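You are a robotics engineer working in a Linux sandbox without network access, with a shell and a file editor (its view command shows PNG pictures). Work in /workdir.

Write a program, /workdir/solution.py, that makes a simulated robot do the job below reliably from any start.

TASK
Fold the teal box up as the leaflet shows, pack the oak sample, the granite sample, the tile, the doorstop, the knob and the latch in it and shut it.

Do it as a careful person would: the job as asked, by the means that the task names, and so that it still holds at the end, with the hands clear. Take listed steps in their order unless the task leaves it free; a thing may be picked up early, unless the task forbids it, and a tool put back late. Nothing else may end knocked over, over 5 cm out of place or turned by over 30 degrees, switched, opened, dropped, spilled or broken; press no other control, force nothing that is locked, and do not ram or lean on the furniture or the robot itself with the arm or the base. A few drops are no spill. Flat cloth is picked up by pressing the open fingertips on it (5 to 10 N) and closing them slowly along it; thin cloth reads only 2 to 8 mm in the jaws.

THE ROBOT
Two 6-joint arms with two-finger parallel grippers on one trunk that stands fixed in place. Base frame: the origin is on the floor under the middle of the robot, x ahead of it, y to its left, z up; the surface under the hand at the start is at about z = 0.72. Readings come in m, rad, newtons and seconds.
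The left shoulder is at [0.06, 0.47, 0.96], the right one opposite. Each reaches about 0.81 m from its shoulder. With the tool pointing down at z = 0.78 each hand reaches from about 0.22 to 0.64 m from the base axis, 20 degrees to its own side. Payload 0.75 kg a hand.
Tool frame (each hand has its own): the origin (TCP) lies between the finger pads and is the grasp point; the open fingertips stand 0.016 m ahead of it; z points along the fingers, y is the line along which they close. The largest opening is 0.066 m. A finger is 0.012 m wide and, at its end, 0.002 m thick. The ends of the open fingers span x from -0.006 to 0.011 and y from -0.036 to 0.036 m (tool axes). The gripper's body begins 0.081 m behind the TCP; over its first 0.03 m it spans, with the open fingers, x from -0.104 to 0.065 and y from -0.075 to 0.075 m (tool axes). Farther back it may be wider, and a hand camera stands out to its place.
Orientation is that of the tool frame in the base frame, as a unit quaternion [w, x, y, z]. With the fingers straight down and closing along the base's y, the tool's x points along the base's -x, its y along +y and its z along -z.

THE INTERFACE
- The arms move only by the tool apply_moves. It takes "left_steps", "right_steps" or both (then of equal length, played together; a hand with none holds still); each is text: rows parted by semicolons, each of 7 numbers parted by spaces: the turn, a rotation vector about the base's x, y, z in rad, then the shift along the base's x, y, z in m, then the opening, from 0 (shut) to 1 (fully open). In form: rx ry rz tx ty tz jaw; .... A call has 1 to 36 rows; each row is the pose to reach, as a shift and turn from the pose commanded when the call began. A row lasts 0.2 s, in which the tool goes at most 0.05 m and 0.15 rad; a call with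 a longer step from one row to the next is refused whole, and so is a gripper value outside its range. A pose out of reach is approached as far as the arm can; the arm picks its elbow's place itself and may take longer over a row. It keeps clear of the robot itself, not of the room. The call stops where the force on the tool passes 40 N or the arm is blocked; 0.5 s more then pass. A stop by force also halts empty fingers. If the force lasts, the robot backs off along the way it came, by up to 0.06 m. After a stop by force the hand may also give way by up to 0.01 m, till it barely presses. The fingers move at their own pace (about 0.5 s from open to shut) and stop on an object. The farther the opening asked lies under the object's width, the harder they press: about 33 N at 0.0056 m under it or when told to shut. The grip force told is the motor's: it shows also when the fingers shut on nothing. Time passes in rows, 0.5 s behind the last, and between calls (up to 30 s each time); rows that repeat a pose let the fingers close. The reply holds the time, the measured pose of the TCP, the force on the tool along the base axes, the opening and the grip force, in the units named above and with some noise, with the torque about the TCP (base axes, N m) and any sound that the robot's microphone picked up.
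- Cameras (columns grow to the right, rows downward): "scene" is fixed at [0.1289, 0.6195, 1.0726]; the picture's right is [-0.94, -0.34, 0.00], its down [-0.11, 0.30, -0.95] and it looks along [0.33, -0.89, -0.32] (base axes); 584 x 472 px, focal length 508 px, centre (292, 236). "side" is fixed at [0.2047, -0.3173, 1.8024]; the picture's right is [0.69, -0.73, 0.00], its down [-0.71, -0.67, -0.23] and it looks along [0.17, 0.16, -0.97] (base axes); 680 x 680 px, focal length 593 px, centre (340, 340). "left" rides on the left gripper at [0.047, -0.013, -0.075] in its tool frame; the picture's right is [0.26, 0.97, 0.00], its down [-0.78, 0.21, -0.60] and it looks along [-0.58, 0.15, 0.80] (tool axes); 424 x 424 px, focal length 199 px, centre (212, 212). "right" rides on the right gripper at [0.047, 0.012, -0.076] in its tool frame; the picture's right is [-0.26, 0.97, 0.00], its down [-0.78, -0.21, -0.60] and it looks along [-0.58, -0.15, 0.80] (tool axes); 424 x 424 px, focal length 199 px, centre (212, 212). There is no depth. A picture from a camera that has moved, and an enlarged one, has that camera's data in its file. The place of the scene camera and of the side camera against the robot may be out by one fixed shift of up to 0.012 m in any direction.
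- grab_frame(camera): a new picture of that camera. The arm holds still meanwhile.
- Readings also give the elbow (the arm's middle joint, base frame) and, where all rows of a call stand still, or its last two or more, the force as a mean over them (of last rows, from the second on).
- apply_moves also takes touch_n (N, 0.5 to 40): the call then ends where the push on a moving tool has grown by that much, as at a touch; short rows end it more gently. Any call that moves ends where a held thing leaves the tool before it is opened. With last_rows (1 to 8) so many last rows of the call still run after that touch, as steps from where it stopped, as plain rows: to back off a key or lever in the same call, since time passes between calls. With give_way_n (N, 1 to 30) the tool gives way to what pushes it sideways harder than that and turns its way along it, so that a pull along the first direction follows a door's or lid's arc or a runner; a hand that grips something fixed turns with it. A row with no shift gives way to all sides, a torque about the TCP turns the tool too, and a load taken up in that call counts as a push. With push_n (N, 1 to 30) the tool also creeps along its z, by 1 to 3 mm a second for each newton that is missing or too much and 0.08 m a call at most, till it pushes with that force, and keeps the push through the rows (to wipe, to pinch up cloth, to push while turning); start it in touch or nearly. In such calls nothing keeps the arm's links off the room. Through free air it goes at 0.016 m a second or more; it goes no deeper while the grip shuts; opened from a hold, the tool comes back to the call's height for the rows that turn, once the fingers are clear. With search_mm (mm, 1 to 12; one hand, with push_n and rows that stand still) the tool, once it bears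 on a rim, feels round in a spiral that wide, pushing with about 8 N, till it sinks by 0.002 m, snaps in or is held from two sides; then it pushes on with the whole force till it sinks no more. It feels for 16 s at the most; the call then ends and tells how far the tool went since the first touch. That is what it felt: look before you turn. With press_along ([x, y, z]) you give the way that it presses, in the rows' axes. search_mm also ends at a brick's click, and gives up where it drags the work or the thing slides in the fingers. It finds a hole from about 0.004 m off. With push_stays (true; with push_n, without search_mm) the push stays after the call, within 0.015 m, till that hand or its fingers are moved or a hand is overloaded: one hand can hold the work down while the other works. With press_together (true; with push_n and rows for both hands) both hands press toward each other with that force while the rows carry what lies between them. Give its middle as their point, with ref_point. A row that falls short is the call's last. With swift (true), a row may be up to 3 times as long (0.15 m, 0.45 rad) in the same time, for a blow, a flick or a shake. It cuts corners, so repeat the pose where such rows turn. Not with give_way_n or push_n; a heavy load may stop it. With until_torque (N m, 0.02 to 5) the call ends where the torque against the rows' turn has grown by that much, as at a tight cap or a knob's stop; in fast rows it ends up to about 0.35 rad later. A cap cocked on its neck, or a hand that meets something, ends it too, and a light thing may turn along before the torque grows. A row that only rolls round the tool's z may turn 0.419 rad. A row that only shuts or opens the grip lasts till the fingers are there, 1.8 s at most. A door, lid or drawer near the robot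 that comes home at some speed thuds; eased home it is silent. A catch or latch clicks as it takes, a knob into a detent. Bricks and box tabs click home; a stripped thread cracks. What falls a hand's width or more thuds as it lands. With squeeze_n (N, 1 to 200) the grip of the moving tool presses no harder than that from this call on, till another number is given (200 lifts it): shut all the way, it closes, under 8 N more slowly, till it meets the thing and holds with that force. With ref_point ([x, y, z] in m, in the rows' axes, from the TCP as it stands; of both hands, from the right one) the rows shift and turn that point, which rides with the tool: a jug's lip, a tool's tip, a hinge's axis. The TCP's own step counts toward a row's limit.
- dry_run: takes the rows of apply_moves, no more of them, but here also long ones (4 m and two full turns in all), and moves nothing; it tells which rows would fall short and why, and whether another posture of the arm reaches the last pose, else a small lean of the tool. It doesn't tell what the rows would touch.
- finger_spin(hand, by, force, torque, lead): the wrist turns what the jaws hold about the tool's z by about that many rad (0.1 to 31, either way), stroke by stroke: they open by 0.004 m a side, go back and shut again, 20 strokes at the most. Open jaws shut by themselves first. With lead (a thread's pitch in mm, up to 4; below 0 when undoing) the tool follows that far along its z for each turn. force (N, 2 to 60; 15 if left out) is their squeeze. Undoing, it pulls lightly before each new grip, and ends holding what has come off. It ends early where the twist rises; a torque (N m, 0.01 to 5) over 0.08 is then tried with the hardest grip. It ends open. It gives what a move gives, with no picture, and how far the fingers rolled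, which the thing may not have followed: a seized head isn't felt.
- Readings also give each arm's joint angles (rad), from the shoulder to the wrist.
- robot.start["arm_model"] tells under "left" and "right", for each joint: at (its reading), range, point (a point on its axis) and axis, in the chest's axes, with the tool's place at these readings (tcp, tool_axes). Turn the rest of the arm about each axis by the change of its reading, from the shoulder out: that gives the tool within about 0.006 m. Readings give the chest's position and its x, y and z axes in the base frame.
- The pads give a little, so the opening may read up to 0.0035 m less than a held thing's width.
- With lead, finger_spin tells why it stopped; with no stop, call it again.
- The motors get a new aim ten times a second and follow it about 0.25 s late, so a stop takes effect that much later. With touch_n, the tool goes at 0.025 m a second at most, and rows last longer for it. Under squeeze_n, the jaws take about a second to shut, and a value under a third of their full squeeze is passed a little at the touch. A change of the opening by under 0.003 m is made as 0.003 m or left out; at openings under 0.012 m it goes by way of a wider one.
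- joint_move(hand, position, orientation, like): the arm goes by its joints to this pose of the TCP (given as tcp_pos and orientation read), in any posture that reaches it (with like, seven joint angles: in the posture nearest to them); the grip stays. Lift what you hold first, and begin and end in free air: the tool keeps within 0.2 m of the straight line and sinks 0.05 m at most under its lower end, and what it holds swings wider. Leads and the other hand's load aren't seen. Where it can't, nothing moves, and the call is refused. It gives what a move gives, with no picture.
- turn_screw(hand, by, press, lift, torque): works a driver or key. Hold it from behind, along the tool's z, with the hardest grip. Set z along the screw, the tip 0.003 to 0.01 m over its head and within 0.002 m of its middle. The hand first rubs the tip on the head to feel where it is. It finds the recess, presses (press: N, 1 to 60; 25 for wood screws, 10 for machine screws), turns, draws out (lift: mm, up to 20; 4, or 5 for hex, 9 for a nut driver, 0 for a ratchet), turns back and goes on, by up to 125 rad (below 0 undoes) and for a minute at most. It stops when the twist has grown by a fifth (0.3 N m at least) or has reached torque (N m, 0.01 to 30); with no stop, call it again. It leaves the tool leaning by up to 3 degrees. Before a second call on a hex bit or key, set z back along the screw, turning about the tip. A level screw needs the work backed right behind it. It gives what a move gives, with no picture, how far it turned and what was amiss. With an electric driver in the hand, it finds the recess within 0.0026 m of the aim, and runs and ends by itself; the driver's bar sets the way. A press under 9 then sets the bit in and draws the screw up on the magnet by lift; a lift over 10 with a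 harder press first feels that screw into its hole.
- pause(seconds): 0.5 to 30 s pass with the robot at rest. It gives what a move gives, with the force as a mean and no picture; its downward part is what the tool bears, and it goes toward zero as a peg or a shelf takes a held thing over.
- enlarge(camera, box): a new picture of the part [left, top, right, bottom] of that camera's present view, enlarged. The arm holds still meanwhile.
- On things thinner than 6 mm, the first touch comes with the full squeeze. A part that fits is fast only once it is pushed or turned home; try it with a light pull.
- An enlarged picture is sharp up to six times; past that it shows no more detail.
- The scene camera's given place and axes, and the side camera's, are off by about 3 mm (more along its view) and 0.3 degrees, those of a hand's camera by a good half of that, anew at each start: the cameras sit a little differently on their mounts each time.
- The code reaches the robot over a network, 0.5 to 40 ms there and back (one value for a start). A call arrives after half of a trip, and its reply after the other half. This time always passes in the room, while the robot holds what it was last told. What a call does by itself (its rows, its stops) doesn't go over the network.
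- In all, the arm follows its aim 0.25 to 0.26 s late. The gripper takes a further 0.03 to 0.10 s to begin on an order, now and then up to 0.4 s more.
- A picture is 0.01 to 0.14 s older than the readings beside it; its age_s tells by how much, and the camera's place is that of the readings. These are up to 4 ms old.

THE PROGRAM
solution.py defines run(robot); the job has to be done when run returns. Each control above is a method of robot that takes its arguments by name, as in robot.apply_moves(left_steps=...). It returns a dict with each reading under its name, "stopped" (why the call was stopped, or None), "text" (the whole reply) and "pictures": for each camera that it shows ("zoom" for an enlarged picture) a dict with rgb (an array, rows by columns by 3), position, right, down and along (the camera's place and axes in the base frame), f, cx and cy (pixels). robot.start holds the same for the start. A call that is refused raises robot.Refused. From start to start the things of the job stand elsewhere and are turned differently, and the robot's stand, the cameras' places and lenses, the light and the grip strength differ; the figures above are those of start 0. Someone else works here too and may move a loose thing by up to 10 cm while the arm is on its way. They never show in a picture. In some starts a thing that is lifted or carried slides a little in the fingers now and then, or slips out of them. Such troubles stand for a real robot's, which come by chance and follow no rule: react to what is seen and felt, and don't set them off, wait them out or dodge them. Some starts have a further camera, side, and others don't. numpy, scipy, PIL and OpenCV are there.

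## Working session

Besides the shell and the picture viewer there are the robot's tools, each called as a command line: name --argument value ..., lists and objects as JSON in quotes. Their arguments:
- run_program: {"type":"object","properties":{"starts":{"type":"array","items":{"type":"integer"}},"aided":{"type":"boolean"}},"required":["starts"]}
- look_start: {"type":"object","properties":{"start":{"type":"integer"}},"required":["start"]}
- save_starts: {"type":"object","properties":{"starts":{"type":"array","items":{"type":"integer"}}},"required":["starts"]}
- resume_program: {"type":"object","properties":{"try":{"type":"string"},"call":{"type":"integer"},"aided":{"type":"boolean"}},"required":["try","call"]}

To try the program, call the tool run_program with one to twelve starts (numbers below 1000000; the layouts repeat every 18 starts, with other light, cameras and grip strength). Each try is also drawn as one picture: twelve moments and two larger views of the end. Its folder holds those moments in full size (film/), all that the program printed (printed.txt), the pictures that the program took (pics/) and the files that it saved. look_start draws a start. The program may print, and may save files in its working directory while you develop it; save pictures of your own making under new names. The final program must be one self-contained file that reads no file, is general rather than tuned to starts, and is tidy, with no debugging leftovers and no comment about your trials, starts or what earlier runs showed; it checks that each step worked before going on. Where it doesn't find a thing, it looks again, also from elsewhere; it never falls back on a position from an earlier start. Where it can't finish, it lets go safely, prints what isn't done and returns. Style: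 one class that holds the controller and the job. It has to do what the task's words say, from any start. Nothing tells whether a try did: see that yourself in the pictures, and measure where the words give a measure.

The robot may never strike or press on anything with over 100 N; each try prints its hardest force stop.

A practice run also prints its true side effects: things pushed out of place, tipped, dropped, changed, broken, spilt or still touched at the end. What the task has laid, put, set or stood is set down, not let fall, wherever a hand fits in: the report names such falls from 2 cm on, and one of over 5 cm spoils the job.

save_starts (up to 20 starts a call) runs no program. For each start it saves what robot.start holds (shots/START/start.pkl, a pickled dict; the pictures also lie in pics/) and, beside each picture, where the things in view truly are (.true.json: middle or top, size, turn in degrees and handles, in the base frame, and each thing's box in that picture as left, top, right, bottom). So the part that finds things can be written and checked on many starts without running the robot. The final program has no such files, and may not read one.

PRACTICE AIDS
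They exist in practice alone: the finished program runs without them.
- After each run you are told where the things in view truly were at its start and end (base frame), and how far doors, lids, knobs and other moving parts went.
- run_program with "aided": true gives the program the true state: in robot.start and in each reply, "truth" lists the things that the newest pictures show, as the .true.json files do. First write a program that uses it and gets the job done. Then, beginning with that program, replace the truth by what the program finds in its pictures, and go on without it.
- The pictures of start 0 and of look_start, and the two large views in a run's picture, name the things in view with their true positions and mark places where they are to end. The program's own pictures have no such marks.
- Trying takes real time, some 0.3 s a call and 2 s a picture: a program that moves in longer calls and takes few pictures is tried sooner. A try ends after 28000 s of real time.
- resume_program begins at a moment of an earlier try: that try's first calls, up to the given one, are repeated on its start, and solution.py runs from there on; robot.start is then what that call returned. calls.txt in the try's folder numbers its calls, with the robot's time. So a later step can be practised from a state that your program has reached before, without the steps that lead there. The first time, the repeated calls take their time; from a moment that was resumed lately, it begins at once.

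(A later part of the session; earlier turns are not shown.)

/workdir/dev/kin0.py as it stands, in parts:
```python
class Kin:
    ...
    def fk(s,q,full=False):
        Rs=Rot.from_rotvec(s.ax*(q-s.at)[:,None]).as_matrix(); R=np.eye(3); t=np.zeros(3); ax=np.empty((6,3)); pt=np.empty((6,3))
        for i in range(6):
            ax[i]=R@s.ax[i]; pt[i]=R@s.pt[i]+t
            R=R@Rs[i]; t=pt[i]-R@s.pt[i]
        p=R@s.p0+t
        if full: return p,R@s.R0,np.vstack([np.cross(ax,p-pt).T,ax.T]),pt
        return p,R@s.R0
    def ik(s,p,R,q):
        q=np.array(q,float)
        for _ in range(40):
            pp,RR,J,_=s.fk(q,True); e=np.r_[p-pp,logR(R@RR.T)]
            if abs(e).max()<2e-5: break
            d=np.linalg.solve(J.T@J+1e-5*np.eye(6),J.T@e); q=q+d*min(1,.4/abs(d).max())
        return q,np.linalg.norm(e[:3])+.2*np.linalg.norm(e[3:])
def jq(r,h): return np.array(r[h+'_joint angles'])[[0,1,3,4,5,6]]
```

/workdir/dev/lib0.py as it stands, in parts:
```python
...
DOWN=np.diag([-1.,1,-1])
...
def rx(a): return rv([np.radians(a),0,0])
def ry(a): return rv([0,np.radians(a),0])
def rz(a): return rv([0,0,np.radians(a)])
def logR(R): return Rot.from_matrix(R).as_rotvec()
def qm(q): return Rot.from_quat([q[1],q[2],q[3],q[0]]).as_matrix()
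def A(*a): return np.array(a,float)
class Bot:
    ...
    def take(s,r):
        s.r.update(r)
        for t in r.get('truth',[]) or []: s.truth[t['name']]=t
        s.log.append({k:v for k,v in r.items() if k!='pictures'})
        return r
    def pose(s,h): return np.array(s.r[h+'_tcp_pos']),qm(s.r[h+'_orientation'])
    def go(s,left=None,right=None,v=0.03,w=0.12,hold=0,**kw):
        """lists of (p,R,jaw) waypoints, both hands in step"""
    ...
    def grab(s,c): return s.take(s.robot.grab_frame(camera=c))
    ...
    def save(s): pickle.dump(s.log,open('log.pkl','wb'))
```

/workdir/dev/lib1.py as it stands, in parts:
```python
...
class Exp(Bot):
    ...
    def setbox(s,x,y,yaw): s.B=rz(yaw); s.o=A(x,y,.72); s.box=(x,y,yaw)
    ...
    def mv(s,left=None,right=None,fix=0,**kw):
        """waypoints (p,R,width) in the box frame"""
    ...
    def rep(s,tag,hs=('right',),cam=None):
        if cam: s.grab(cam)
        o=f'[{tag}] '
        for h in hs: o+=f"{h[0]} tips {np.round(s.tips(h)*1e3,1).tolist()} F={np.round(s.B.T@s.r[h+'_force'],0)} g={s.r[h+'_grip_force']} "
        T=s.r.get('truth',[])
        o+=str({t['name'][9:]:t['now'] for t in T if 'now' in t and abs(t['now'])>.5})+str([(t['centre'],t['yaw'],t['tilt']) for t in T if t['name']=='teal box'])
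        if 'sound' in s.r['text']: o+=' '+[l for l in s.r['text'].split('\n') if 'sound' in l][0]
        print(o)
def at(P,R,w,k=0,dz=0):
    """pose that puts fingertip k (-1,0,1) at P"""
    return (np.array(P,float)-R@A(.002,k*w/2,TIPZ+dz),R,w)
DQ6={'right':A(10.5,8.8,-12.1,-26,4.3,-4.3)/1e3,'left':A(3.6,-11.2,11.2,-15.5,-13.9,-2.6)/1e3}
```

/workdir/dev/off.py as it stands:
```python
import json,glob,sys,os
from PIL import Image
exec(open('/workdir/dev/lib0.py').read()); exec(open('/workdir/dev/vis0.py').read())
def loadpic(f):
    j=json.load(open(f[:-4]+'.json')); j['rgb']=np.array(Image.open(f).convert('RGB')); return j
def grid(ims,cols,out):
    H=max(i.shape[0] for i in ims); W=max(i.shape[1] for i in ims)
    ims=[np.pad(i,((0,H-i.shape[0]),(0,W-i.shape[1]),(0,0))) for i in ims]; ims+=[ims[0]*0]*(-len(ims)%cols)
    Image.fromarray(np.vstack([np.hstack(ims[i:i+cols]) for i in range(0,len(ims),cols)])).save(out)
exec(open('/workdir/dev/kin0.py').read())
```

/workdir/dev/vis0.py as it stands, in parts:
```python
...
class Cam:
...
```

run_program --starts '[6]' --aided true

```text
start 6: the program ran to its end; ended at 28 s after 30 calls; force stops 0; side effects: none; picture: runs/009_start6/film.png
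truly, at the start (base frame, m): teal box middle [0.447, -0.156, 0.721], turned -170.0 degrees; oak sample middle [0.268, 0.173, 0.729], turned -67.0 degrees; teal box inside top [0.447, -0.158, 0.723], turned -170.0 degrees; granite sample middle [0.565, 0.218, 0.729], turned -100.0 degrees; tile middle [0.437, 0.289, 0.729], turned 39.0 degrees; doorstop middle [0.36, 0.123, 0.731], turned -65.0 degrees; knob middle [0.588, 0.107, 0.731], turned -72.0 degrees; latch middle [0.464, 0.148, 0.73], turned 172.0 degrees; teal box right front ear middle [0.306, -0.051, 0.721], turned to -0.0 degrees (shut 90.0, open 0.0); teal box right side middle [0.327, -0.177, 0.721], turned to 0.0 degrees (shut 90.0, open 0.0); teal box front wall middle [0.425, -0.032, 0.721], turned to -0.0 degrees (shut 90.0, open 0.0); teal box wall top middle [0.421, -0.004, 0.721], turned to -0.0 degrees (shut 90.0, open 0.0); teal box inner wall middle [0.416, 0.023, 0.721], turned to 0.0 degrees (shut 90.0, open 0.0); teal box right back ear middle [0.349, -0.301, 0.721], turned to 0.0 degrees (shut 90.0, open 0.0); teal box back wall middle [0.468, -0.281, 0.721], turned to -0.0 degrees (shut 90.0, open 0.0); teal box left front ear middle [0.544, -0.01, 0.721], turned to -0.0 degrees (shut 90.0, open 0.0)
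truly, at the end (base frame, m): teal box middle [0.453, -0.153, 0.722], turned -171.0 degrees; oak sample middle [0.268, 0.173, 0.729], turned -67.0 degrees; teal box inside top [0.453, -0.155, 0.723], turned -171.0 degrees; granite sample middle [0.565, 0.218, 0.729], turned -100.0 degrees; tile middle [0.437, 0.289, 0.729], turned 39.0 degrees; doorstop middle [0.36, 0.123, 0.731], turned -65.0 degrees; knob middle [0.588, 0.107, 0.731], turned -72.0 degrees; latch middle [0.464, 0.148, 0.73], turned 172.0 degrees; teal box right side middle [0.333, -0.173, 0.722], turned to 1.2 degrees (shut 90.0, open 0.0); teal box right back ear middle [0.354, -0.297, 0.722], turned to 0.0 degrees (shut 90.0, open 0.0); teal box right front ear middle [0.313, -0.047, 0.722], turned to 0.0 degrees (shut 90.0, open 0.0); teal box back wall middle [0.473, -0.278, 0.722], turned to 0.0 degrees (shut 90.0, open 0.0); teal box front wall middle [0.432, -0.028, 0.722], turned to 0.1 degrees (shut 90.0, open 0.0); teal box wall top middle [0.428, -0.001, 0.722], turned to -0.0 degrees (shut 90.0, open 0.0); teal box inner wall middle [0.423, 0.026, 0.722], turned to -0.0 degrees (shut 90.0, open 0.0); teal box left side middle [0.572, -0.134, 0.722], turned to 0.0 degrees (shut 90.0, open 0.0)
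truly, parts that move: teal box right front ear turns from 90 (shut) to 0 (open) degrees: -0 at the start, -0 to -0 on the way, 0 at the end; teal box right side turns from 90 (shut) to 0 (open) degrees: 0 at the start, 0 to 2.8 on the way, 1.2 at the end; teal box front wall turns from 90 (shut) to 0 (open) degrees: -0 at the start, -0 to 0.1 on the way, 0.1 at the end; teal box wall top turns from 90 (shut) to 0 (open) degrees: -0 at the start, -0 to -0 on the way, -0 at the end; teal box inner wall turns from 90 (shut) to 0 (open) degrees: 0 at the start, 0 to 0 on the way, -0 at the end; teal box right back ear turns from 90 (shut) to 0 (open) degrees: 0 at the start, 0 to 0 on the way, 0 at the end; teal box back wall turns from 90 (shut) to 0 (open) degrees: -0 at the start, -0 to -0 on the way, 0 at the end; teal box left front ear turns from 90 (shut) to 0 (open) degrees: -0 at the start, -0 to -0 on the way, -0 at the end
0.0 {}[([0.447, -0.156, 0.721], -170.0, 0)]
[0.0] r tips [[-84.7, -0.4, 1.9], [-150.2, -0.6, -0.9]] F=[-4. -3. 13.] g=0.1 {}[([0.447, -0.156, 0.721], -170.0, 0)]
[(0.062, -2.5)] r tips [[-85.6, -0.2, 2.2], [-146.8, -0.3, -0.6]] F=[-3. -2.  9.] g=0.1 {}[([0.447, -0.156, 0.721], -170.0, 0)]
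[(0.058, -2)] r tips [[-86.2, -0.5, 2.0], [-144.5, -0.4, -0.4]] F=[-6. -5. 13.] g=0.0 {}[([0.446, -0.156, 0.721], -170.0, 0)]
[(0.055, -1)] r tips [[-86.5, 0.6, 2.1], [-142.3, 0.7, 0.8]] F=[-6. -4. 11.] g=1.3 {'right side': 0.9}[([0.448, -0.155, 0.721], -170.0, 0)]
[(0.055, 0)] r tips [[-86.2, 0.7, 2.1], [-142.1, 1.0, 1.7]] F=[-6. -4. 11.] g=1.6 {'right side': 2.0}[([0.449, -0.155, 0.721], -170.0, 0)]
[(0.055, 1)] r tips [[-86.4, 0.8, 2.0], [-142.3, 0.9, 2.5]] F=[-5. -4.  9.] g=1.3 {'right side': 2.8}[([0.449, -0.155, 0.721], -170.0, 0)]
[(0.055, 2)] r tips [[-86.3, 0.7, 2.0], [-141.1, 0.7, 3.7]] F=[-6. -4. 10.] g=0.1 {'right side': 1.2}[([0.449, -0.155, 0.721], -170.0, 0)]
[(0.055, 4)] r tips [[-86.2, 0.8, 2.2], [-141.2, 0.9, 5.6]] F=[-6. -4.  9.] g=0.0 {'right side': 1.2}[([0.449, -0.155, 0.721], -170.0, 0)]
[(0.055, 7)] r tips [[-86.3, 0.6, 1.9], [-140.7, 0.7, 8.5]] F=[-5. -4.  9.] g=0.1 {'right side': 1.2}[([0.449, -0.155, 0.721], -170.0, 0)]
[(0.052, 10)] r tips [[-86.7, 0.7, 2.3], [-137.6, 0.7, 11.0]] F=[-5. -3.  9.] g=0.1 {'right side': 1.2}[([0.448, -0.155, 0.721], -170.0, 0)]
[(0.052, 15)] r tips [[-86.9, 1.0, 2.2], [-136.5, 1.1, 15.2]] F=[-6. -3. 10.] g=0.1 {'right side': 1.2}[([0.448, -0.155, 0.721], -170.0, 0)]
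[(0.052, 20)] r tips [[-86.7, 0.7, 2.3], [-135.0, 1.0, 19.5]] F=[-6. -4.  9.] g=0.0 {'right side': 1.2}[([0.448, -0.155, 0.721], -170.0, 0)]
[(0.052, 25)] r tips [[-86.8, 0.9, 2.2], [-133.4, 1.1, 23.6]] F=[-6. -4.  8.] g=0.0 {'right side': 1.2}[([0.448, -0.155, 0.721], -170.0, 0)]
[(0.049, 30)] r tips [[-87.8, 0.6, 2.4], [-129.0, 1.0, 25.9]] F=[-6. -4.  8.] g=0.0 {'right side': 1.2}[([0.448, -0.155, 0.721], -170.0, 0)]
[(0.049, 35)] r tips [[-87.7, 0.7, 2.6], [-126.7, 0.9, 29.8]] F=[-7. -3.  8.] g=0.0 {'right side': 1.2}[([0.448, -0.155, 0.721], -170.0, 0)]
[open] r tips [[-82.3, 2.4, 2.3], [-134.6, 2.8, 39.7]] F=[-3. -1. 13.] g=0.1 {'right side': 1.2}[([0.453, -0.153, 0.721], -171.0, 0)]
[up] r tips [[-81.0, 0.3, 22.0], [-134.5, 0.6, 60.4]] F=[ 6.  4. -4.] g=0.1 {'right side': 1.2}[([0.453, -0.153, 0.722], -171.0, 0)]
[wait] r tips [[-81.4, -0.2, 22.8], [-134.8, 0.2, 61.4]] F=[ 5.  3. -3.] g=0.0 {'right side': 1.2}[([0.453, -0.153, 0.722], -171.0, 0)]
```

```bash
cd /workdir/dev && cat > e5.py <<'EOF'
def run(robot):
    b=Exp(robot,DQ6); b.setbox(.447,-.156,10)
    R0=ry(-25)@rz(90)@DOWN   # tool y -> -X
    b.mv(right=at((-.152,0,.06),R0,W,1),fix=1)
    b.mv(right=at((-.152,0,.010),R0,W,1),fix=3); b.rep('above',cam='right')
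    for x,z in[(-.152,.005),(-.152,.001),(-.149,.001),(-.146,.001),(-.143,.001),(-.141,.003),(-.139,.005),(-.137,.007),(-.135,.009),(-.133,.011),(-.131,.013),(-.129,.015),(-.127,.017)]:
        b.mv(right=at((x,0,z),R0,W,1)); b.rep((x,z))
    b.mv(right=at((-.16,0,.04),R0,W,1)); b.rep('off')
    # with the left hand holding
    t=b.truth['teal box']; b.setbox(*t['centre'][:2],t['yaw']+180)
    RL=rx(-35)@rz(-50)@DOWN
    b.mv(left=at((0,.17,.08),RL,0),fix=1); b.mv(left=at((0,.17,.012),RL,0),fix=2); b.mv(left=at((0,.17,-.001),RL,0),v=.004)
    b.mv(right=at((-.152,0,.010),R0,W,1),fix=3); b.rep('above',('left','right'))
    for x,z in[(-.152,.005),(-.152,.001),(-.149,.001),(-.146,.001),(-.143,.001),(-.142,.003),(-.141,.005),(-.140,.007),(-.139,.009),(-.138,.011),(-.137,.013),(-.135,.016),(-.132,.019),(-.128,.019),(-.12,.02),(-.11,.025),(-.14,.01),(-.1,.03),(-.13,.03),(-.092,.03),(-.13,.03),(-.08,.03),(-.13,.03),(-.07,.025),(-.13,.03)]:
        b.mv(right=at((x,0,z),R0,W,1),v=.01); b.rep((x,z))
    b.grab('right'); b.grab('left')
    b.take(robot.pause(seconds=5)); b.rep('wait')
    b.take(robot.pause(seconds=20)); b.rep('wait')
    b.save()
EOF
./mk lib0.py kin0.py lib1.py e5.py
```

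```text
(no output)
```

run_program --starts '[6]' --aided true

```text
start 6: the program ran to its end; ended at 78 s after 57 calls; force stops 0; side effects: sb box inner is still touched; picture: runs/010_start6/film.png
truly, at the start (base frame, m): teal box middle [0.447, -0.156, 0.721], turned -170.0 degrees; oak sample middle [0.268, 0.173, 0.729], turned -67.0 degrees; teal box inside top [0.447, -0.158, 0.723], turned -170.0 degrees; granite sample middle [0.565, 0.218, 0.729], turned -100.0 degrees; tile middle [0.437, 0.289, 0.729], turned 39.0 degrees; doorstop middle [0.36, 0.123, 0.731], turned -65.0 degrees; knob middle [0.588, 0.107, 0.731], turned -72.0 degrees; latch middle [0.464, 0.148, 0.73], turned 172.0 degrees; teal box right front ear middle [0.306, -0.051, 0.721], turned to -0.0 degrees (shut 90.0, open 0.0); teal box right side middle [0.327, -0.177, 0.721], turned to 0.0 degrees (shut 90.0, open 0.0); teal box front wall middle [0.425, -0.032, 0.721], turned to -0.0 degrees (shut 90.0, open 0.0); teal box wall top middle [0.421, -0.004, 0.721], turned to -0.0 degrees (shut 90.0, open 0.0); teal box inner wall middle [0.416, 0.023, 0.721], turned to 0.0 degrees (shut 90.0, open 0.0); teal box right back ear middle [0.349, -0.301, 0.721], turned to 0.0 degrees (shut 90.0, open 0.0); teal box back wall middle [0.468, -0.281, 0.721], turned to -0.0 degrees (shut 90.0, open 0.0); teal box left front ear middle [0.544, -0.01, 0.721], turned to -0.0 degrees (shut 90.0, open 0.0)
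truly, at the end (base frame, m): teal box middle [0.451, -0.163, 0.722], turned -171.0 degrees; oak sample middle [0.268, 0.173, 0.729], turned -67.0 degrees; teal box inside top [0.451, -0.165, 0.723], turned -171.0 degrees; granite sample middle [0.565, 0.218, 0.729], turned -100.0 degrees; tile middle [0.437, 0.289, 0.729], turned 39.0 degrees; doorstop middle [0.36, 0.123, 0.731], turned -65.0 degrees; knob middle [0.588, 0.107, 0.731], turned -72.0 degrees; latch middle [0.464, 0.148, 0.73], turned 172.0 degrees; teal box inner wall middle [0.421, 0.016, 0.721], turned to 0.1 degrees (shut 90.0, open 0.0); teal box wall top middle [0.425, -0.011, 0.721], turned to -0.1 degrees (shut 90.0, open 0.0); teal box right side middle [0.331, -0.183, 0.721], turned to -0.0 degrees (shut 90.0, open 0.0); teal box front wall middle [0.43, -0.038, 0.721], turned to -0.0 degrees (shut 90.0, open 0.0); teal box right front ear middle [0.31, -0.057, 0.721], turned to 0.0 degrees (shut 90.0, open 0.0); teal box left front ear middle [0.549, -0.017, 0.722], turned to -0.0 degrees (shut 90.0, open 0.0); teal box right back ear middle [0.352, -0.307, 0.722], turned to 0.0 degrees (shut 90.0, open 0.0); teal box back wall middle [0.471, -0.288, 0.721], turned to -0.0 degrees (shut 90.0, open 0.0)
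truly, parts that move: teal box right front ear turns from 90 (shut) to 0 (open) degrees: -0 at the start, -0 to -0 on the way, 0 at the end; teal box right side turns from 90 (shut) to 0 (open) degrees: 0 at the start, 0 to 0 on the way, -0 at the end; teal box front wall turns from 90 (shut) to 0 (open) degrees: -0 at the start, -0 to -0 on the way, -0 at the end; teal box wall top turns from 90 (shut) to 0 (open) degrees: -0 at the start, -0.1 to -0 on the way, -0.1 at the end; teal box inner wall turns from 90 (shut) to 0 (open) degrees: 0 at the start, 0 to 0.1 on the way, 0.1 at the end; teal box right back ear turns from 90 (shut) to 0 (open) degrees: 0 at the start, 0 to 0 on the way, 0 at the end; teal box back wall turns from 90 (shut) to 0 (open) degrees: -0 at the start, -0 to -0 on the way, -0 at the end; teal box left front ear turns from 90 (shut) to 0 (open) degrees: -0 at the start, -0 to -0 on the way, -0 at the end
 [-142.4, -1.7, 0.5]] F=[-0. -1. -2.] g=0.0 {}[([0.45, -0.162, 0.722], -171.0, 0)]
[(-0.139, 0.009)] r tips [[-82.2, -2.5, 27.2], [-142.2, -2.9, 0.1]] F=[-2. -0. -3.] g=0.1 {}[([0.45, -0.162, 0.722], -171.0, 0)]
[(-0.138, 0.011)] r tips [[-82.3, -2.6, 28.5], [-142.4, -3.0, 1.4]] F=[-2.  0. -4.] g=0.0 {}[([0.45, -0.162, 0.722], -171.0, 0)]
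[(-0.137, 0.013)] r tips [[-80.5, -3.3, 30.2], [-140.6, -3.7, 3.2]] F=[-0.  1. -4.] g=0.1 {}[([0.45, -0.162, 0.722], -171.0, 0)]
[(-0.135, 0.016)] r tips [[-77.5, -3.0, 32.7], [-137.6, -3.2, 5.7]] F=[-1. -0. -4.] g=0.2 {}[([0.45, -0.162, 0.722], -171.0, 0)]
[(-0.132, 0.019)] r tips [[-74.9, -3.6, 36.5], [-135.0, -4.0, 9.4]] F=[-1. -0. -4.] g=0.0 {}[([0.45, -0.162, 0.722], -171.0, 0)]
[(-0.128, 0.019)] r tips [[-71.4, -3.4, 38.0], [-131.4, -3.8, 10.9]] F=[-0. -1. -3.] g=0.1 {}[([0.45, -0.162, 0.722], -171.0, 0)]
[(-0.12, 0.02)] r tips [[-62.9, -1.4, 42.4], [-122.8, -1.6, 15.0]] F=[-2. -2. -1.] g=0.1 {}[([0.45, -0.162, 0.722], -171.0, 0)]
[(-0.11, 0.025)] r tips [[-52.1, -1.2, 47.4], [-112.0, -1.3, 19.9]] F=[-2. -1. -1.] g=0.1 {}[([0.45, -0.162, 0.722], -171.0, 0)]
[(-0.14, 0.01)] r tips [[-74.7, 0.8, 38.5], [-134.2, 1.4, 10.3]] F=[2. 1. 1.] g=0.1 {}[([0.45, -0.163, 0.722], -171.0, 0)]
[(-0.1, 0.03)] r tips [[-41.1, -0.3, 53.7], [-100.9, -0.3, 25.9]] F=[-3. -1.  1.] g=0.0 {}[([0.45, -0.163, 0.722], -171.0, 0)]
[(-0.13, 0.03)] r tips [[-68.1, -1.8, 50.5], [-128.0, -1.5, 23.0]] F=[ 3.  3. -3.] g=0.1 {}[([0.45, -0.163, 0.722], -171.0, 0)]
[(-0.092, 0.03)] r tips [[-33.2, -0.2, 57.1], [-92.9, 0.0, 29.2]] F=[-3. -3.  1.] g=0.0 {}[([0.45, -0.163, 0.722], -171.0, 0)]
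[(-0.13, 0.03)] r tips [[-66.5, -1.1, 50.2], [-126.4, -0.8, 22.7]] F=[ 4.  3. -4.] g=0.1 {}[([0.45, -0.163, 0.722], -171.0, 0)]
[(-0.08, 0.03)] r tips [[-20.8, -0.3, 57.5], [-80.5, -0.1, 29.6]] F=[-4. -3.  2.] g=0.0 {}[([0.45, -0.163, 0.722], -171.0, 0)]
[(-0.13, 0.03)] r tips [[-66.7, -1.9, 50.8], [-126.6, -1.6, 23.3]] F=[ 2.  3. -3.] g=0.0 {}[([0.451, -0.163, 0.722], -171.0, 0)]
[(-0.07, 0.025)] r tips [[-10.4, 0.6, 50.7], [-70.1, 0.8, 22.8]] F=[-4. -2.  2.] g=0.0 {}[([0.451, -0.163, 0.722], -171.0, 0)]
[(-0.13, 0.03)] r tips [[-67.1, -1.4, 49.7], [-127.0, -1.1, 22.3]] F=[ 4.  4. -4.] g=0.2 {}[([0.451, -0.163, 0.722], -171.0, 0)]
[wait] r tips [[-68.1, -1.3, 50.4], [-128.0, -1.1, 22.7]] F=[ 3.  2. -3.] g=0.1 {}[([0.451, -0.163, 0.722], -171.0, 0)]
[wait] r tips [[-68.5, -0.6, 52.2], [-128.4, -0.5, 24.5]] F=[ 1.  0. -2.] g=0.0 {}[([0.451, -0.163, 0.722], -171.0, 0)]
```

```bash
cd /workdir; cat $(ls -td runs/*/|head -1)printed.txt | head -32 | cut -c1-170
```

```text
[above] r tips [[-93.7, -0.3, 35.4], [-153.6, -0.8, 7.9]] F=[-1. -2.  0.] g=0.0 {}[([0.447, -0.156, 0.721], -170.0, 0)]
[(-0.152, 0.005)] r tips [[-92.5, 1.7, 34.5], [-152.3, 1.2, 6.7]] F=[-2. -1.  3.] g=0.0 {}[([0.447, -0.156, 0.721], -170.0, 0)]
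[(-0.152, 0.001)] r tips [[-92.5, 1.8, 31.2], [-152.3, 1.4, 3.4]] F=[-2. -1.  2.] g=0.0 {}[([0.447, -0.156, 0.721], -170.0, 0)]
[(-0.149, 0.001)] r tips [[-90.7, 1.9, 30.6], [-150.4, 1.4, 2.7]] F=[-2. -3.  2.] g=0.1 {}[([0.447, -0.156, 0.721], -170.0, 0)]
[(-0.146, 0.001)] r tips [[-87.5, 1.1, 30.2], [-147.2, 0.7, 2.3]] F=[-2. -3.  2.] g=0.1 {}[([0.447, -0.156, 0.721], -170.0, 0)]
[(-0.143, 0.001)] r tips [[-84.9, 1.6, 30.4], [-144.7, 1.3, 2.7]] F=[-3. -2.  3.] g=0.1 {}[([0.447, -0.156, 0.721], -170.0, 0)]
[(-0.141, 0.003)] r tips [[-83.5, 1.9, 30.6], [-143.4, 1.4, 2.9]] F=[-2. -2.  2.] g=0.2 {}[([0.447, -0.156, 0.721], -170.0, 0)]
[(-0.139, 0.005)] r tips [[-82.0, 1.7, 30.7], [-142.0, 1.1, 3.3]] F=[-2. -1.  0.] g=0.1 {}[([0.447, -0.156, 0.721], -170.0, 0)]
[(-0.137, 0.007)] r tips [[-80.8, 1.1, 31.1], [-140.8, 0.4, 3.9]] F=[-2. -2. -1.] g=0.1 {}[([0.447, -0.156, 0.721], -170.0, 0)]
[(-0.135, 0.009)] r tips [[-79.2, 1.3, 32.0], [-139.3, 0.6, 4.8]] F=[-1. -2. -2.] g=0.0 {}[([0.447, -0.156, 0.721], -170.0, 0)]
[(-0.133, 0.011)] r tips [[-77.5, 0.5, 32.6], [-137.6, -0.3, 5.6]] F=[-1. -1. -2.] g=0.1 {}[([0.447, -0.156, 0.721], -170.0, 0)]
[(-0.131, 0.013)] r tips [[-76.4, 0.3, 33.0], [-136.6, -0.6, 6.1]] F=[-0. -1. -3.] g=0.0 {}[([0.447, -0.156, 0.721], -170.0, 0)]
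[(-0.129, 0.015)] r tips [[-74.6, -0.2, 33.8], [-134.8, -1.1, 7.0]] F=[-0. -0. -3.] g=0.1 {}[([0.447, -0.156, 0.721], -170.0, 0)]
[(-0.127, 0.017)] r tips [[-72.8, -0.1, 35.2], [-133.0, -1.0, 8.5]] F=[-1.  0. -3.] g=0.1 {}[([0.447, -0.156, 0.721], -170.0, 0)]
[off] r tips [[-98.8, 2.7, 63.5], [-158.7, 2.0, 36.0]] F=[ 3.  2. -4.] g=0.0 {}[([0.447, -0.156, 0.721], -170.0, 0)]
[above] l tips [[3.3, 163.7, 10.6], [3.3, 163.7, 10.6]] F=[-4.  7. 13.] g=25.6 r tips [[-91.6, 0.2, 37.2], [-151.4, 0.3, 9.5]] F=[-2. -2.  1.] g=0.0 {}[([0.45, -0.162, 0.
[(-0.152, 0.005)] r tips [[-91.1, -1.0, 33.4], [-150.7, -0.5, 5.4]] F=[-2. -3.  3.] g=0.0 {}[([0.45, -0.162, 0.722], -171.0, 0)]
[(-0.152, 0.001)] r tips [[-90.5, -1.2, 29.6], [-150.2, -0.9, 1.6]] F=[-2. -2.  3.] g=0.0 {}[([0.45, -0.162, 0.722], -171.0, 0)]
[(-0.149, 0.001)] r tips [[-89.0, 0.2, 29.1], [-148.6, 0.4, 0.9]] F=[-3. -2.  2.] g=0.0 {}[([0.45, -0.162, 0.722], -171.0, 0)]
[(-0.146, 0.001)] r tips [[-85.6, -0.8, 29.0], [-145.2, -0.5, 0.8]] F=[-3. -2.  2.] g=0.0 {}[([0.45, -0.162, 0.722], -171.0, 0)]
[(-0.143, 0.001)] r tips [[-82.9, -0.6, 28.0], [-142.5, -0.5, -0.1]] F=[-3. -3.  3.] g=0.1 {}[([0.45, -0.162, 0.722], -171.0, 0)]
[(-0.142, 0.003)] r tips [[-83.0, -0.6, 27.7], [-142.8, -0.6, -0.1]] F=[-1. -1.  0.] g=0.0 {}[([0.45, -0.162, 0.722], -171.0, 0)]
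[(-0.141, 0.005)] r tips [[-83.0, -0.6, 27.5], [-142.9, -0.8, -0.1]] F=[-1. -2.  0.] g=0.0 {}[([0.45, -0.162, 0.722], -171.0, 0)]
[(-0.14, 0.007)] r tips [[-82.4, -1.4, 27.9], [-142.4, -1.7, 0.5]] F=[-0. -1. -2.] g=0.0 {}[([0.45, -0.162, 0.722], -171.0, 0)]
[(-0.139, 0.009)] r tips [[-82.2, -2.5, 27.2], [-142.2, -2.9, 0.1]] F=[-2. -0. -3.] g=0.1 {}[([0.45, -0.162, 0.722], -171.0, 0)]
[(-0.138, 0.011)] r tips [[-82.3, -2.6, 28.5], [-142.4, -3.0, 1.4]] F=[-2.  0. -4.] g=0.0 {}[([0.45, -0.162, 0.722], -171.0, 0)]
[(-0.137, 0.013)] r tips [[-80.5, -3.3, 30.2], [-140.6, -3.7, 3.2]] F=[-0.  1. -4.] g=0.1 {}[([0.45, -0.162, 0.722], -171.0, 0)]
[(-0.135, 0.016)] r tips [[-77.5, -3.0, 32.7], [-137.6, -3.2, 5.7]] F=[-1. -0. -4.] g=0.2 {}[([0.45, -0.162, 0.722], -171.0, 0)]
[(-0.132, 0.019)] r tips [[-74.9, -3.6, 36.5], [-135.0, -4.0, 9.4]] F=[-1. -0. -4.] g=0.0 {}[([0.45, -0.162, 0.722], -171.0, 0)]
[(-0.128, 0.019)] r tips [[-71.4, -3.4, 38.0], [-131.4, -3.8, 10.9]] F=[-0. -1. -3.] g=0.1 {}[([0.45, -0.162, 0.722], -171.0, 0)]
[(-0.12, 0.02)] r tips [[-62.9, -1.4, 42.4], [-122.8, -1.6, 15.0]] F=[-2. -2. -1.] g=0.1 {}[([0.45, -0.162, 0.722], -171.0, 0)]
[(-0.11, 0.025)] r tips [[-52.1, -1.2, 47.4], [-112.0, -1.3, 19.9]] F=[-2. -1. -1.] g=0.1 {}[([0.45, -0.162, 0.722], -171.0, 0)]
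```

```bash
cd /workdir/dev && cat > e6.py <<'EOF'
def run(robot):
    b=Exp(robot); rng=np.random.default_rng(1); D=[]
    for h,y in(('left',.2),('right',-.2)):
        r=b.take(robot.joint_move(hand=h,position=[.36,y,.95],orientation=[0,0,1,0])); b.cmd[h]=(A(.36,y,.95),DOWN)
    print(r['text']); print(robot.dry_run(right_steps='0 0 0 0.4 0 0 1')['text'])
    for (x,y,z,a,tx,ty) in [(.36,.2,.85,0,0,0),(.45,.16,.83,-90,30,0),(.3,.3,.83,90,0,-30),(.45,.45,.83,0,-20,0),(.3,.14,.83,60,45,0),(.42,.3,.83,-60,0,30)]:
        base={'right':(A(x,-y,z),rx(tx)@ry(ty)@rz(a)@DOWN),'left':(A(x,y,z),rx(-tx)@ry(ty)@rz(-a)@DOWN)}
        b.go(**{h:(*base[h],1) for h in base})
        q0={h:b.K[h].ik(*base[h],jq(b.r,h))[0] for h in base}
        dq=np.zeros(6)
        for i in range(16):
            dq=np.clip(dq+rng.normal(size=6)*A(.015,.02,.025,.04,.035,.05),-.08,.08)
            b.go(**{h:(*b.K[h].fk(q0[h]+dq),1) for h in base},hold=i%2)
            D.append({h:(q0[h]+dq,jq(b.r,h),b.r[h+'_force'],b.r[h+'_ft_torque'],b.pose(h),i) for h in base})
    pickle.dump((D,b.log[0]),open('id.pkl','wb'))
EOF
./mk lib0.py kin0.py lib1.py e6.py
```

```text
(no output)
```

run_program --starts '[6,13]'

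```text
start 6: the program ran to its end; ended at 100 s after 105 calls; force stops 1, the hardest at 45 N; side effects: none; picture: runs/011_start6/film.png
truly, at the start (base frame, m): teal box middle [0.447, -0.156, 0.721], turned -170.0 degrees; oak sample middle [0.268, 0.173, 0.729], turned -67.0 degrees; teal box inside top [0.447, -0.158, 0.723], turned -170.0 degrees; granite sample middle [0.565, 0.218, 0.729], turned -100.0 degrees; tile middle [0.437, 0.289, 0.729], turned 39.0 degrees; doorstop middle [0.36, 0.123, 0.731], turned -65.0 degrees; knob middle [0.588, 0.107, 0.731], turned -72.0 degrees; latch middle [0.464, 0.148, 0.73], turned 172.0 degrees; teal box right front ear middle [0.306, -0.051, 0.721], turned to -0.0 degrees (shut 90.0, open 0.0); teal box right side middle [0.327, -0.177, 0.721], turned to 0.0 degrees (shut 90.0, open 0.0); teal box front wall middle [0.425, -0.032, 0.721], turned to -0.0 degrees (shut 90.0, open 0.0); teal box wall top middle [0.421, -0.004, 0.721], turned to -0.0 degrees (shut 90.0, open 0.0); teal box inner wall middle [0.416, 0.023, 0.721], turned to 0.0 degrees (shut 90.0, open 0.0); teal box right back ear middle [0.349, -0.301, 0.721], turned to 0.0 degrees (shut 90.0, open 0.0); teal box back wall middle [0.468, -0.281, 0.721], turned to -0.0 degrees (shut 90.0, open 0.0); teal box left front ear middle [0.544, -0.01, 0.721], turned to -0.0 degrees (shut 90.0, open 0.0)
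truly, at the end (base frame, m): teal box middle [0.447, -0.156, 0.721], turned -170.0 degrees; oak sample middle [0.268, 0.173, 0.729], turned -67.0 degrees; teal box inside top [0.447, -0.158, 0.723], turned -170.0 degrees; granite sample middle [0.565, 0.218, 0.729], turned -100.0 degrees; tile middle [0.437, 0.289, 0.729], turned 39.0 degrees; doorstop middle [0.36, 0.123, 0.731], turned -65.0 degrees; knob middle [0.588, 0.107, 0.731], turned -72.0 degrees; latch middle [0.464, 0.148, 0.73], turned 172.0 degrees; teal box right front ear middle [0.306, -0.051, 0.721], turned to -0.0 degrees (shut 90.0, open 0.0); teal box inner wall middle [0.416, 0.023, 0.721], turned to 0.0 degrees (shut 90.0, open 0.0); teal box right side middle [0.327, -0.177, 0.721], turned to 0.0 degrees (shut 90.0, open 0.0); teal box front wall middle [0.425, -0.032, 0.721], turned to -0.0 degrees (shut 90.0, open 0.0); teal box wall top middle [0.421, -0.004, 0.721], turned to -0.0 degrees (shut 90.0, open 0.0); teal box right back ear middle [0.349, -0.301, 0.721], turned to 0.0 degrees (shut 90.0, open 0.0); teal box left front ear middle [0.544, -0.01, 0.721], turned to -0.0 degrees (shut 90.0, open 0.0); teal box back wall middle [0.468, -0.281, 0.721], turned to -0.0 degrees (shut 90.0, open 0.0)
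truly, parts that move: teal box right front ear turns from 90 (shut) to 0 (open) degrees: -0 at the start, -0 to -0 on the way, -0 at the end; teal box right side turns from 90 (shut) to 0 (open) degrees: 0 at the start, 0 to 0 on the way, 0 at the end; teal box front wall turns from 90 (shut) to 0 (open) degrees: -0 at the start, -0 to -0 on the way, -0 at the end; teal box wall top turns from 90 (shut) to 0 (open) degrees: -0 at the start, -0 to -0 on the way, -0 at the end; teal box inner wall turns from 90 (shut) to 0 (open) degrees: 0 at the start, 0 to 0 on the way, 0 at the end; teal box right back ear turns from 90 (shut) to 0 (open) degrees: 0 at the start, 0 to 0 on the way, 0 at the end; teal box back wall turns from 90 (shut) to 0 (open) degrees: -0 at the start, -0 to -0 on the way, -0 at the end; teal box left front ear turns from 90 (shut) to 0 (open) degrees: -0 at the start, -0 to -0 on the way, -0 at the end
t: 2.3
left_tcp_pos: [0.3594, 0.2004, 0.9474]
left_orientation: [-0.004, 0.003, 1.0, 0.002]
left_force: [1.7, -0.8, 2.1]
left_ft_torque: [0.05, 0.14, -0.04]
left_width: 0.0659
left_grip_force: 0.1
left_joint angles: [0.731, 0.208, 0.0, 1.682, 0.003, 1.26, 0.726]
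left_elbow: [0.1491, 0.3901, 1.2411]
right_tcp_pos: [0.3584, -0.1999, 0.9391]
right_orientation: [-0.011, -0.001, 1.0, -0.01]
right_force: [4.2, 3.5, 0.2]
right_ft_torque: [-0.08, 0.12, 0.01]
right_width: 0.0659
right_grip_force: 0.0
right_joint angles: [0.737, 0.227, 0.0, 1.682, 0.0, 1.26, 0.735]
right_elbow: [0.153, -0.3861, 1.2389]
chest position: [-0.0, -0.0, 0.96]
chest axes: [[1.0, 0.0, 0.0], [0.0, 1.0, 0.0], [0.0, 0.0, 1.0]]
right hand would fall short: row 1 (row 1: the arm is stretched; short by 0.192 m and 0.0 rad; no clear posture reaches the last pose from here)
STOP stopped in row 14 (right hand): the force on the tool passed its limit at 45 N (the readings are from after the stop) (hand on the other arm); the commanded pose is now the measured one

start 13: the program ran to its end; ended at 102 s after 105 calls; force stops 1, the hardest at 40 N; side effects: none; picture: runs/011_start13/film.png
truly, at the start (base frame, m): teal box middle [0.326, -0.14, 0.721], turned 173.0 degrees; oak sample middle [0.314, 0.245, 0.729], turned -37.0 degrees; teal box inside top [0.326, -0.141, 0.723], turned 173.0 degrees; granite sample middle [0.413, 0.164, 0.729], turned 97.0 degrees; tile middle [0.571, 0.258, 0.729], turned 13.0 degrees; doorstop middle [0.332, 0.104, 0.731], turned -41.0 degrees; knob middle [0.638, 0.171, 0.731], turned -11.0 degrees; latch middle [0.508, 0.18, 0.73], turned -174.0 degrees; teal box front wall middle [0.341, -0.014, 0.721], turned to -0.0 degrees (shut 90.0, open 0.0); teal box wall top middle [0.344, 0.014, 0.721], turned to -0.0 degrees (shut 90.0, open 0.0); teal box inner wall middle [0.347, 0.041, 0.721], turned to 0.0 degrees (shut 90.0, open 0.0); teal box left front ear middle [0.461, -0.027, 0.721], turned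 to -0.0 degrees (shut 90.0, open 0.0); teal box right front ear middle [0.221, 0.001, 0.721], turned to -0.0 degrees (shut 90.0, open 0.0); teal box left side middle [0.446, -0.154, 0.721], turned to 0.0 degrees (shut 90.0, open 0.0); teal box right side middle [0.206, -0.125, 0.721], turned to 0.0 degrees (shut 90.0, open 0.0); teal box back wall middle [0.311, -0.265, 0.721], turned to -0.0 degrees (shut 90.0, open 0.0)
truly, at the end (base frame, m): teal box middle [0.326, -0.14, 0.721], turned 173.0 degrees; oak sample middle [0.314, 0.245, 0.729], turned -37.0 degrees; teal box inside top [0.326, -0.141, 0.723], turned 173.0 degrees; granite sample middle [0.413, 0.164, 0.729], turned 97.0 degrees; tile middle [0.571, 0.258, 0.729], turned 13.0 degrees; doorstop middle [0.332, 0.104, 0.731], turned -41.0 degrees; knob middle [0.638, 0.171, 0.731], turned -11.0 degrees; latch middle [0.508, 0.18, 0.73], turned -174.0 degrees; teal box right front ear middle [0.221, 0.001, 0.721], turned to -0.0 degrees (shut 90.0, open 0.0); teal box inner wall middle [0.347, 0.041, 0.721], turned to 0.0 degrees (shut 90.0, open 0.0); teal box front wall middle [0.341, -0.014, 0.721], turned to -0.0 degrees (shut 90.0, open 0.0); teal box right side middle [0.206, -0.125, 0.721], turned to 0.0 degrees (shut 90.0, open 0.0); teal box wall top middle [0.344, 0.014, 0.721], turned to -0.0 degrees (shut 90.0, open 0.0); teal box left side middle [0.446, -0.154, 0.721], turned to 0.0 degrees (shut 90.0, open 0.0); teal box back wall middle [0.311, -0.265, 0.721], turned to -0.0 degrees (shut 90.0, open 0.0); teal box left front ear middle [0.461, -0.027, 0.721], turned to -0.0 degrees (shut 90.0, open 0.0)
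truly, parts that move: teal box front wall turns from 90 (shut) to 0 (open) degrees: -0 at the start, -0 to -0 on the way, -0 at the end; teal box wall top turns from 90 (shut) to 0 (open) degrees: -0 at the start, -0 to -0 on the way, -0 at the end; teal box inner wall turns from 90 (shut) to 0 (open) degrees: 0 at the start, 0 to 0 on the way, 0 at the end; teal box left front ear turns from 90 (shut) to 0 (open) degrees: -0 at the start, -0 to -0 on the way, -0 at the end; teal box right front ear turns from 90 (shut) to 0 (open) degrees: -0 at the start, -0 to -0 on the way, -0 at the end; teal box left side turns from 90 (shut) to 0 (open) degrees: 0 at the start, 0 to 0 on the way, 0 at the end; teal box right side turns from 90 (shut) to 0 (open) degrees: 0 at the start, 0 to 0 on the way, 0 at the end; teal box back wall turns from 90 (shut) to 0 (open) degrees: -0 at the start, -0 to -0 on the way, -0 at the end
t: 2.8
left_tcp_pos: [0.3592, 0.2002, 0.9478]
left_orientation: [-0.002, 0.002, 1.0, 0.004]
left_force: [2.3, -0.6, 2.8]
left_ft_torque: [0.08, 0.1, -0.03]
left_width: 0.0659
left_grip_force: 0.0
left_joint angles: [0.735, 0.206, 0.0, 1.684, -0.003, 1.26, 0.731]
left_elbow: [0.1491, 0.3899, 1.242]
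right_tcp_pos: [0.3583, -0.1991, 0.9389]
right_orientation: [-0.011, 0.002, 1.0, -0.011]
right_force: [4.4, 5.0, 0.3]
right_ft_torque: [-0.06, 0.13, -0.05]
right_width: 0.0659
right_grip_force: 0.1
right_joint angles: [0.738, 0.23, 0.0, 1.681, -0.002, 1.264, 0.74]
right_elbow: [0.1539, -0.3848, 1.2379]
chest position: [-0.0001, 0.0001, 0.9601]
chest axes: [[1.0, 0.0, 0.0], [0.0, 1.0, 0.0], [0.0, 0.0, 1.0]]
right hand would fall short: row 1 (row 1: the arm is stretched; short by 0.192 m and 0.0 rad; no clear posture reaches the last pose from here)
STOP stopped in row 14 (right hand): the force on the tool passed its limit at 40 N (the readings are from after the stop); the commanded pose is now the measured one
```

```bash
cd /workdir/dev; cat > /tmp/a.py <<'EOF'
exec(open('/workdir/dev/off.py').read())
def grav(K,q):
    p,R,J,pt=K.fk(q,True)
    return np.array([sum(m*np.cross(c-pt[j],[0,0,-1])@J[3:,j] for m,c,first in((.8,(pt[1]+pt[2])/2,1),(.7,pt[3],2),(.9,p-R@A(.008,0,.12),5)) if j<=first) for j in range(6)])*9.81
img=np.full((2*2*170,6*260,3),255,np.uint8)
for ri,run in enumerate(['011_start6','011_start13']):
    D,st=pickle.load(open(f'/workdir/runs/{run}/id.pkl','rb'))
    for hi,h in enumerate(('right','left')):
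        K=Kin(st,h); qc=np.array([d[h][0] for d in D]); q=np.array([d[h][1] for d in D]); I=np.array([d[h][5] for d in D])
        G=np.array([grav(K,x) for x in q]); dq=np.diff(q,axis=0,prepend=q[:1]); e=qc-q
        print(run,h,'blocks mean e',[np.round(np.median(e[i*16:i*16+16],0)*1e3).tolist() for i in range(6)])
        for j in range(6):
            m=(abs(dq[:,j])>.004)&(I>0)&(abs(e).max(1)<.1); X=np.c_[np.ones(len(q)),np.sign(dq[:,j]),G[:,j],dq[:,j]*(I%2==0),dq[:,j]*(I%2==1)][m]
            c=np.linalg.lstsq(X,e[m,j],rcond=1e-6)[0]; print('  j',j,m.sum(),np.round(c*1e3,1),'res',np.round(np.std(X@c-e[m,j])*1e3,1),'G',np.round([G[:,j].min(),G[:,j].max()],2))
            ox,oy=j*260+130,(ri*2+hi)*170+85; cv2.line(img,(ox-120,oy),(ox+120,oy),(0,0,0)); cv2.line(img,(ox,oy-80),(ox,oy+80),(0,0,0))
            for k in np.flatnonzero(I>0): cv2.circle(img,(int(ox+np.clip(dq[k,j]*2000,-120,120)),int(oy-np.clip(e[k,j]*2000,-80,80))),2,[(255,0,0),(0,160,0),(0,0,255),(200,160,0),(200,0,200),(0,170,200)][k//16],-1)
Image.fromarray(img).save('/workdir/v/a.png')
EOF
python3 /tmp/a.py
```

```text
011_start6 right blocks mean e [[1.0, -11.0, -10.0, -1.0, 2.0, -1.0], [-1.0, -15.0, -13.0, 2.0, 0.0, 2.0], [251.0, -189.0, 108.0, 2379.0, 129.0, -1019.0], [-339.0, 273.0, -534.0, 3050.0, 783.0, -811.0], [-165.0, -61.0, -73.0, -854.0, -103.0, 1428.0], [-581.0, 192.0, -831.0, 688.0, -2241.0, 1514.0]]
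  j 0 19 [  0.    2.1   0.  -57.3 -10. ] res 0.9 G [0. 0.]
  j 1 13 [-21.9  13.7   0.7  42.7 -53.6] res 1.4 G [4.21 7.59]
  j 2 15 [  8.8   5.2  -4.7 198.6  33.9] res 2.6 G [1.65 3.57]
  j 3 24 [-1.9  1.  -9.1 64.  31.7] res 2.7 G [-0.26  0.06]
  j 4 22 [-0.3  2.3 11.6 75.9 42.4] res 3.2 G [-0.67  0.09]
  j 5 26 [  1.8   4.7  49.1 -26.3 -22.6] res 3.4 G [-0.05  0.01]
011_start6 left blocks mean e [[-1.0, -9.0, -12.0, -0.0, 2.0, -2.0], [-2.0, -16.0, -11.0, 4.0, -2.0, -0.0], [244.0, -175.0, 96.0, 2387.0, 136.0, -1018.0], [-343.0, 280.0, -543.0, 3054.0, 777.0, -791.0], [-153.0, -71.0, -69.0, -835.0, -100.0, 1436.0], [-569.0, 178.0, -825.0, 712.0, -2237.0, 1516.0]]
  j 0 22 [ -0.9   2.6   0.  -46.8 -98.4] res 1.2 G [0. 0.]
  j 1 11 [   7.5   14.    -3.6 -131.   -68.2] res 2.1 G [4.17 7.6 ]
  j 2 14 [-49.    4.   12.4 159.4 248.7] res 2.2 G [1.61 3.59]
  j 3 24 [ -0.9   2.1 -10.4  70.6  36.6] res 2.0 G [-0.26  0.06]
  j 4 20 [-2.3  1.5 27.9 26.9 94.8] res 3.4 G [-0.67  0.09]
  j 5 27 [  -1.9   -0.  -260.6   72.6   73.2] res 3.9 G [-0.05  0.  ]
011_start13 right blocks mean e [[-2.0, -9.0, -12.0, -1.0, 2.0, -1.0], [-1.0, -15.0, -8.0, 3.0, 0.0, 2.0], [249.0, -183.0, 106.0, 2381.0, 133.0, -1017.0], [-341.0, 280.0, -539.0, 3053.0, 783.0, -791.0], [-154.0, -64.0, -61.0, -853.0, -89.0, 1431.0], [-553.0, 221.0, -870.0, 720.0, -2125.0, 1500.0]]
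  j 0 20 [  -0.5    3.    -0.   -56.  -139.3] res 1.8 G [0. 0.]
  j 1 12 [ 14.5  12.1  -4.5  17.7 -54.9] res 2.0 G [4.18 7.61]
  j 2 13 [ -9.4   5.8   0.5 200.2  17.5] res 2.8 G [1.54 3.58]
  j 3 24 [  1.   -0.3  -8.2 158.2  36.6] res 3.3 G [-0.26  0.06]
  j 4 20 [-1.4  2.  35.9 90.2 74.5] res 2.9 G [-0.64  0.09]
  j 5 28 [  0.6   1.8   3.5 130.  -17.3] res 3.7 G [-0.05  0.01]
011_start13 left blocks mean e [[2.0, -10.0, -10.0, -0.0, 1.0, 1.0], [-2.0, -16.0, -12.0, 4.0, -0.0, -2.0], [244.0, -182.0, 102.0, 2370.0, 130.0, -1008.0], [-338.0, 279.0, -542.0, 3039.0, 782.0, -796.0], [-159.0, -69.0, -74.0, -855.0, -108.0, 1432.0], [-560.0, 199.0, -848.0, 739.0, -2226.0, 1509.0]]
  j 0 22 [  0.1   2.1   0.  -35.4 -59.4] res 1.9 G [0. 0.]
  j 1 11 [ -4.6  13.2  -1.7  -2.1 -26.9] res 1.4 G [4.2 7.6]
  j 2 14 [ -9.9   4.5   0.9 233.6 253.9] res 2.8 G [1.64 3.59]
  j 3 28 [ -0.2   0.8 -14.   59.1  59. ] res 3.9 G [-0.26  0.06]
  j 4 19 [-1.1  1.4 34.4 78.3 43.2] res 2.9 G [-0.66  0.09]
  j 5 28 [  -0.2    0.7 -368.4   90.5   74.8] res 4.6 G [-0.05  0.01]
```

View /workdir/v/a.png

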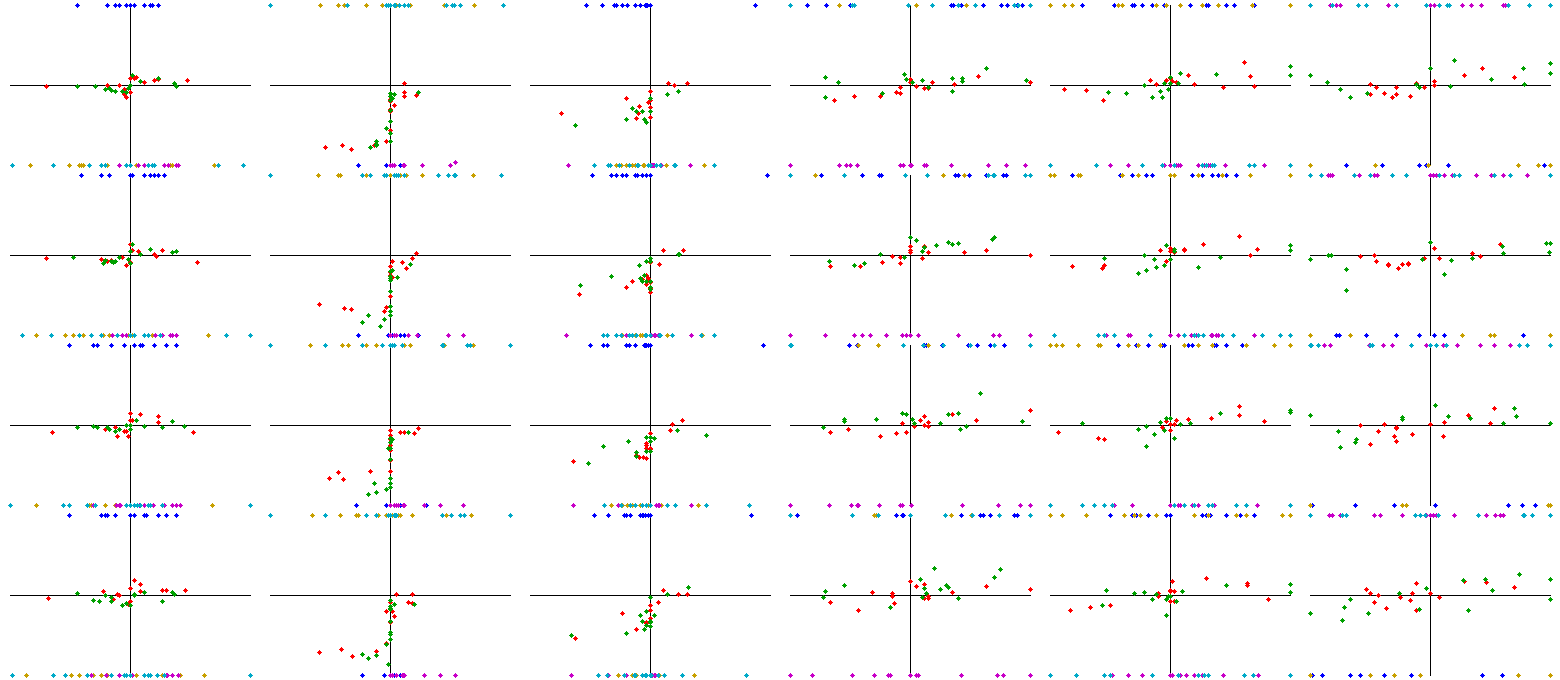

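```bash
cd /workdir/dev; cat > /tmp/a.py <<'EOF'
exec(open('/workdir/dev/off.py').read())
S=[int(os.path.basename(d)) for d in glob.glob('/workdir/shots/*')]; S.sort()
for h in('right','left'):
    M=[];ims=[]
    for s in S:
        d=pickle.load(open(f'/workdir/shots/{s}/start.pkl','rb')); c=Cam(d['pictures'][h]); p=np.array(d[h+'_tcp_pos']); R=qm(d[h+'_orientation'])
        M.append(np.r_[R.T@(c.p-p)*1e3,np.degrees(logR(R.T@c.R)),c.f])
        if h=='right' and s<6: ims.append(cv2.resize((np.clip(c.rgb[120:260,100:330]/255.,0,1)**.6*255).astype('u1'),None,fx=2.2,fy=2.2,interpolation=cv2.INTER_CUBIC))
    M=np.array(M); print(h,M.mean(0),M.std(0)); print(M[:3])
    if ims: grid(ims,3,'/workdir/v/a.png')
EOF
python3 /tmp/a.py
```

```text
right [ 47.1224  12.3889 -75.3399 -25.6611 -33.3638 100.8192 198.9   ] [0.4671 0.5106 0.1338 0.0644 0.0801 0.0601 0.    ]
[[ 47.8787  12.53   -75.3523 -25.6018 -33.3296 100.8962 198.9   ]
 [ 46.7349  11.6388 -75.3239 -25.697  -33.2761 100.7731 198.9   ]
 [ 46.6586  12.726  -75.6754 -25.699  -33.2195 100.8583 198.9   ]]
left [ 47.1948 -12.5075 -74.7379 -31.1689 -23.9547  72.4246 198.9   ] [0.3754 0.3266 0.1846 0.0682 0.0642 0.0614 0.    ]
[[ 47.2969 -12.2412 -74.6079 -31.0936 -23.9244  72.3951 198.9   ]
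 [ 47.6645 -12.8885 -74.2978 -31.2202 -23.9561  72.346  198.9   ]
 [ 46.7968 -12.5886 -74.8299 -31.1216 -23.8505  72.3849 198.9   ]]
```

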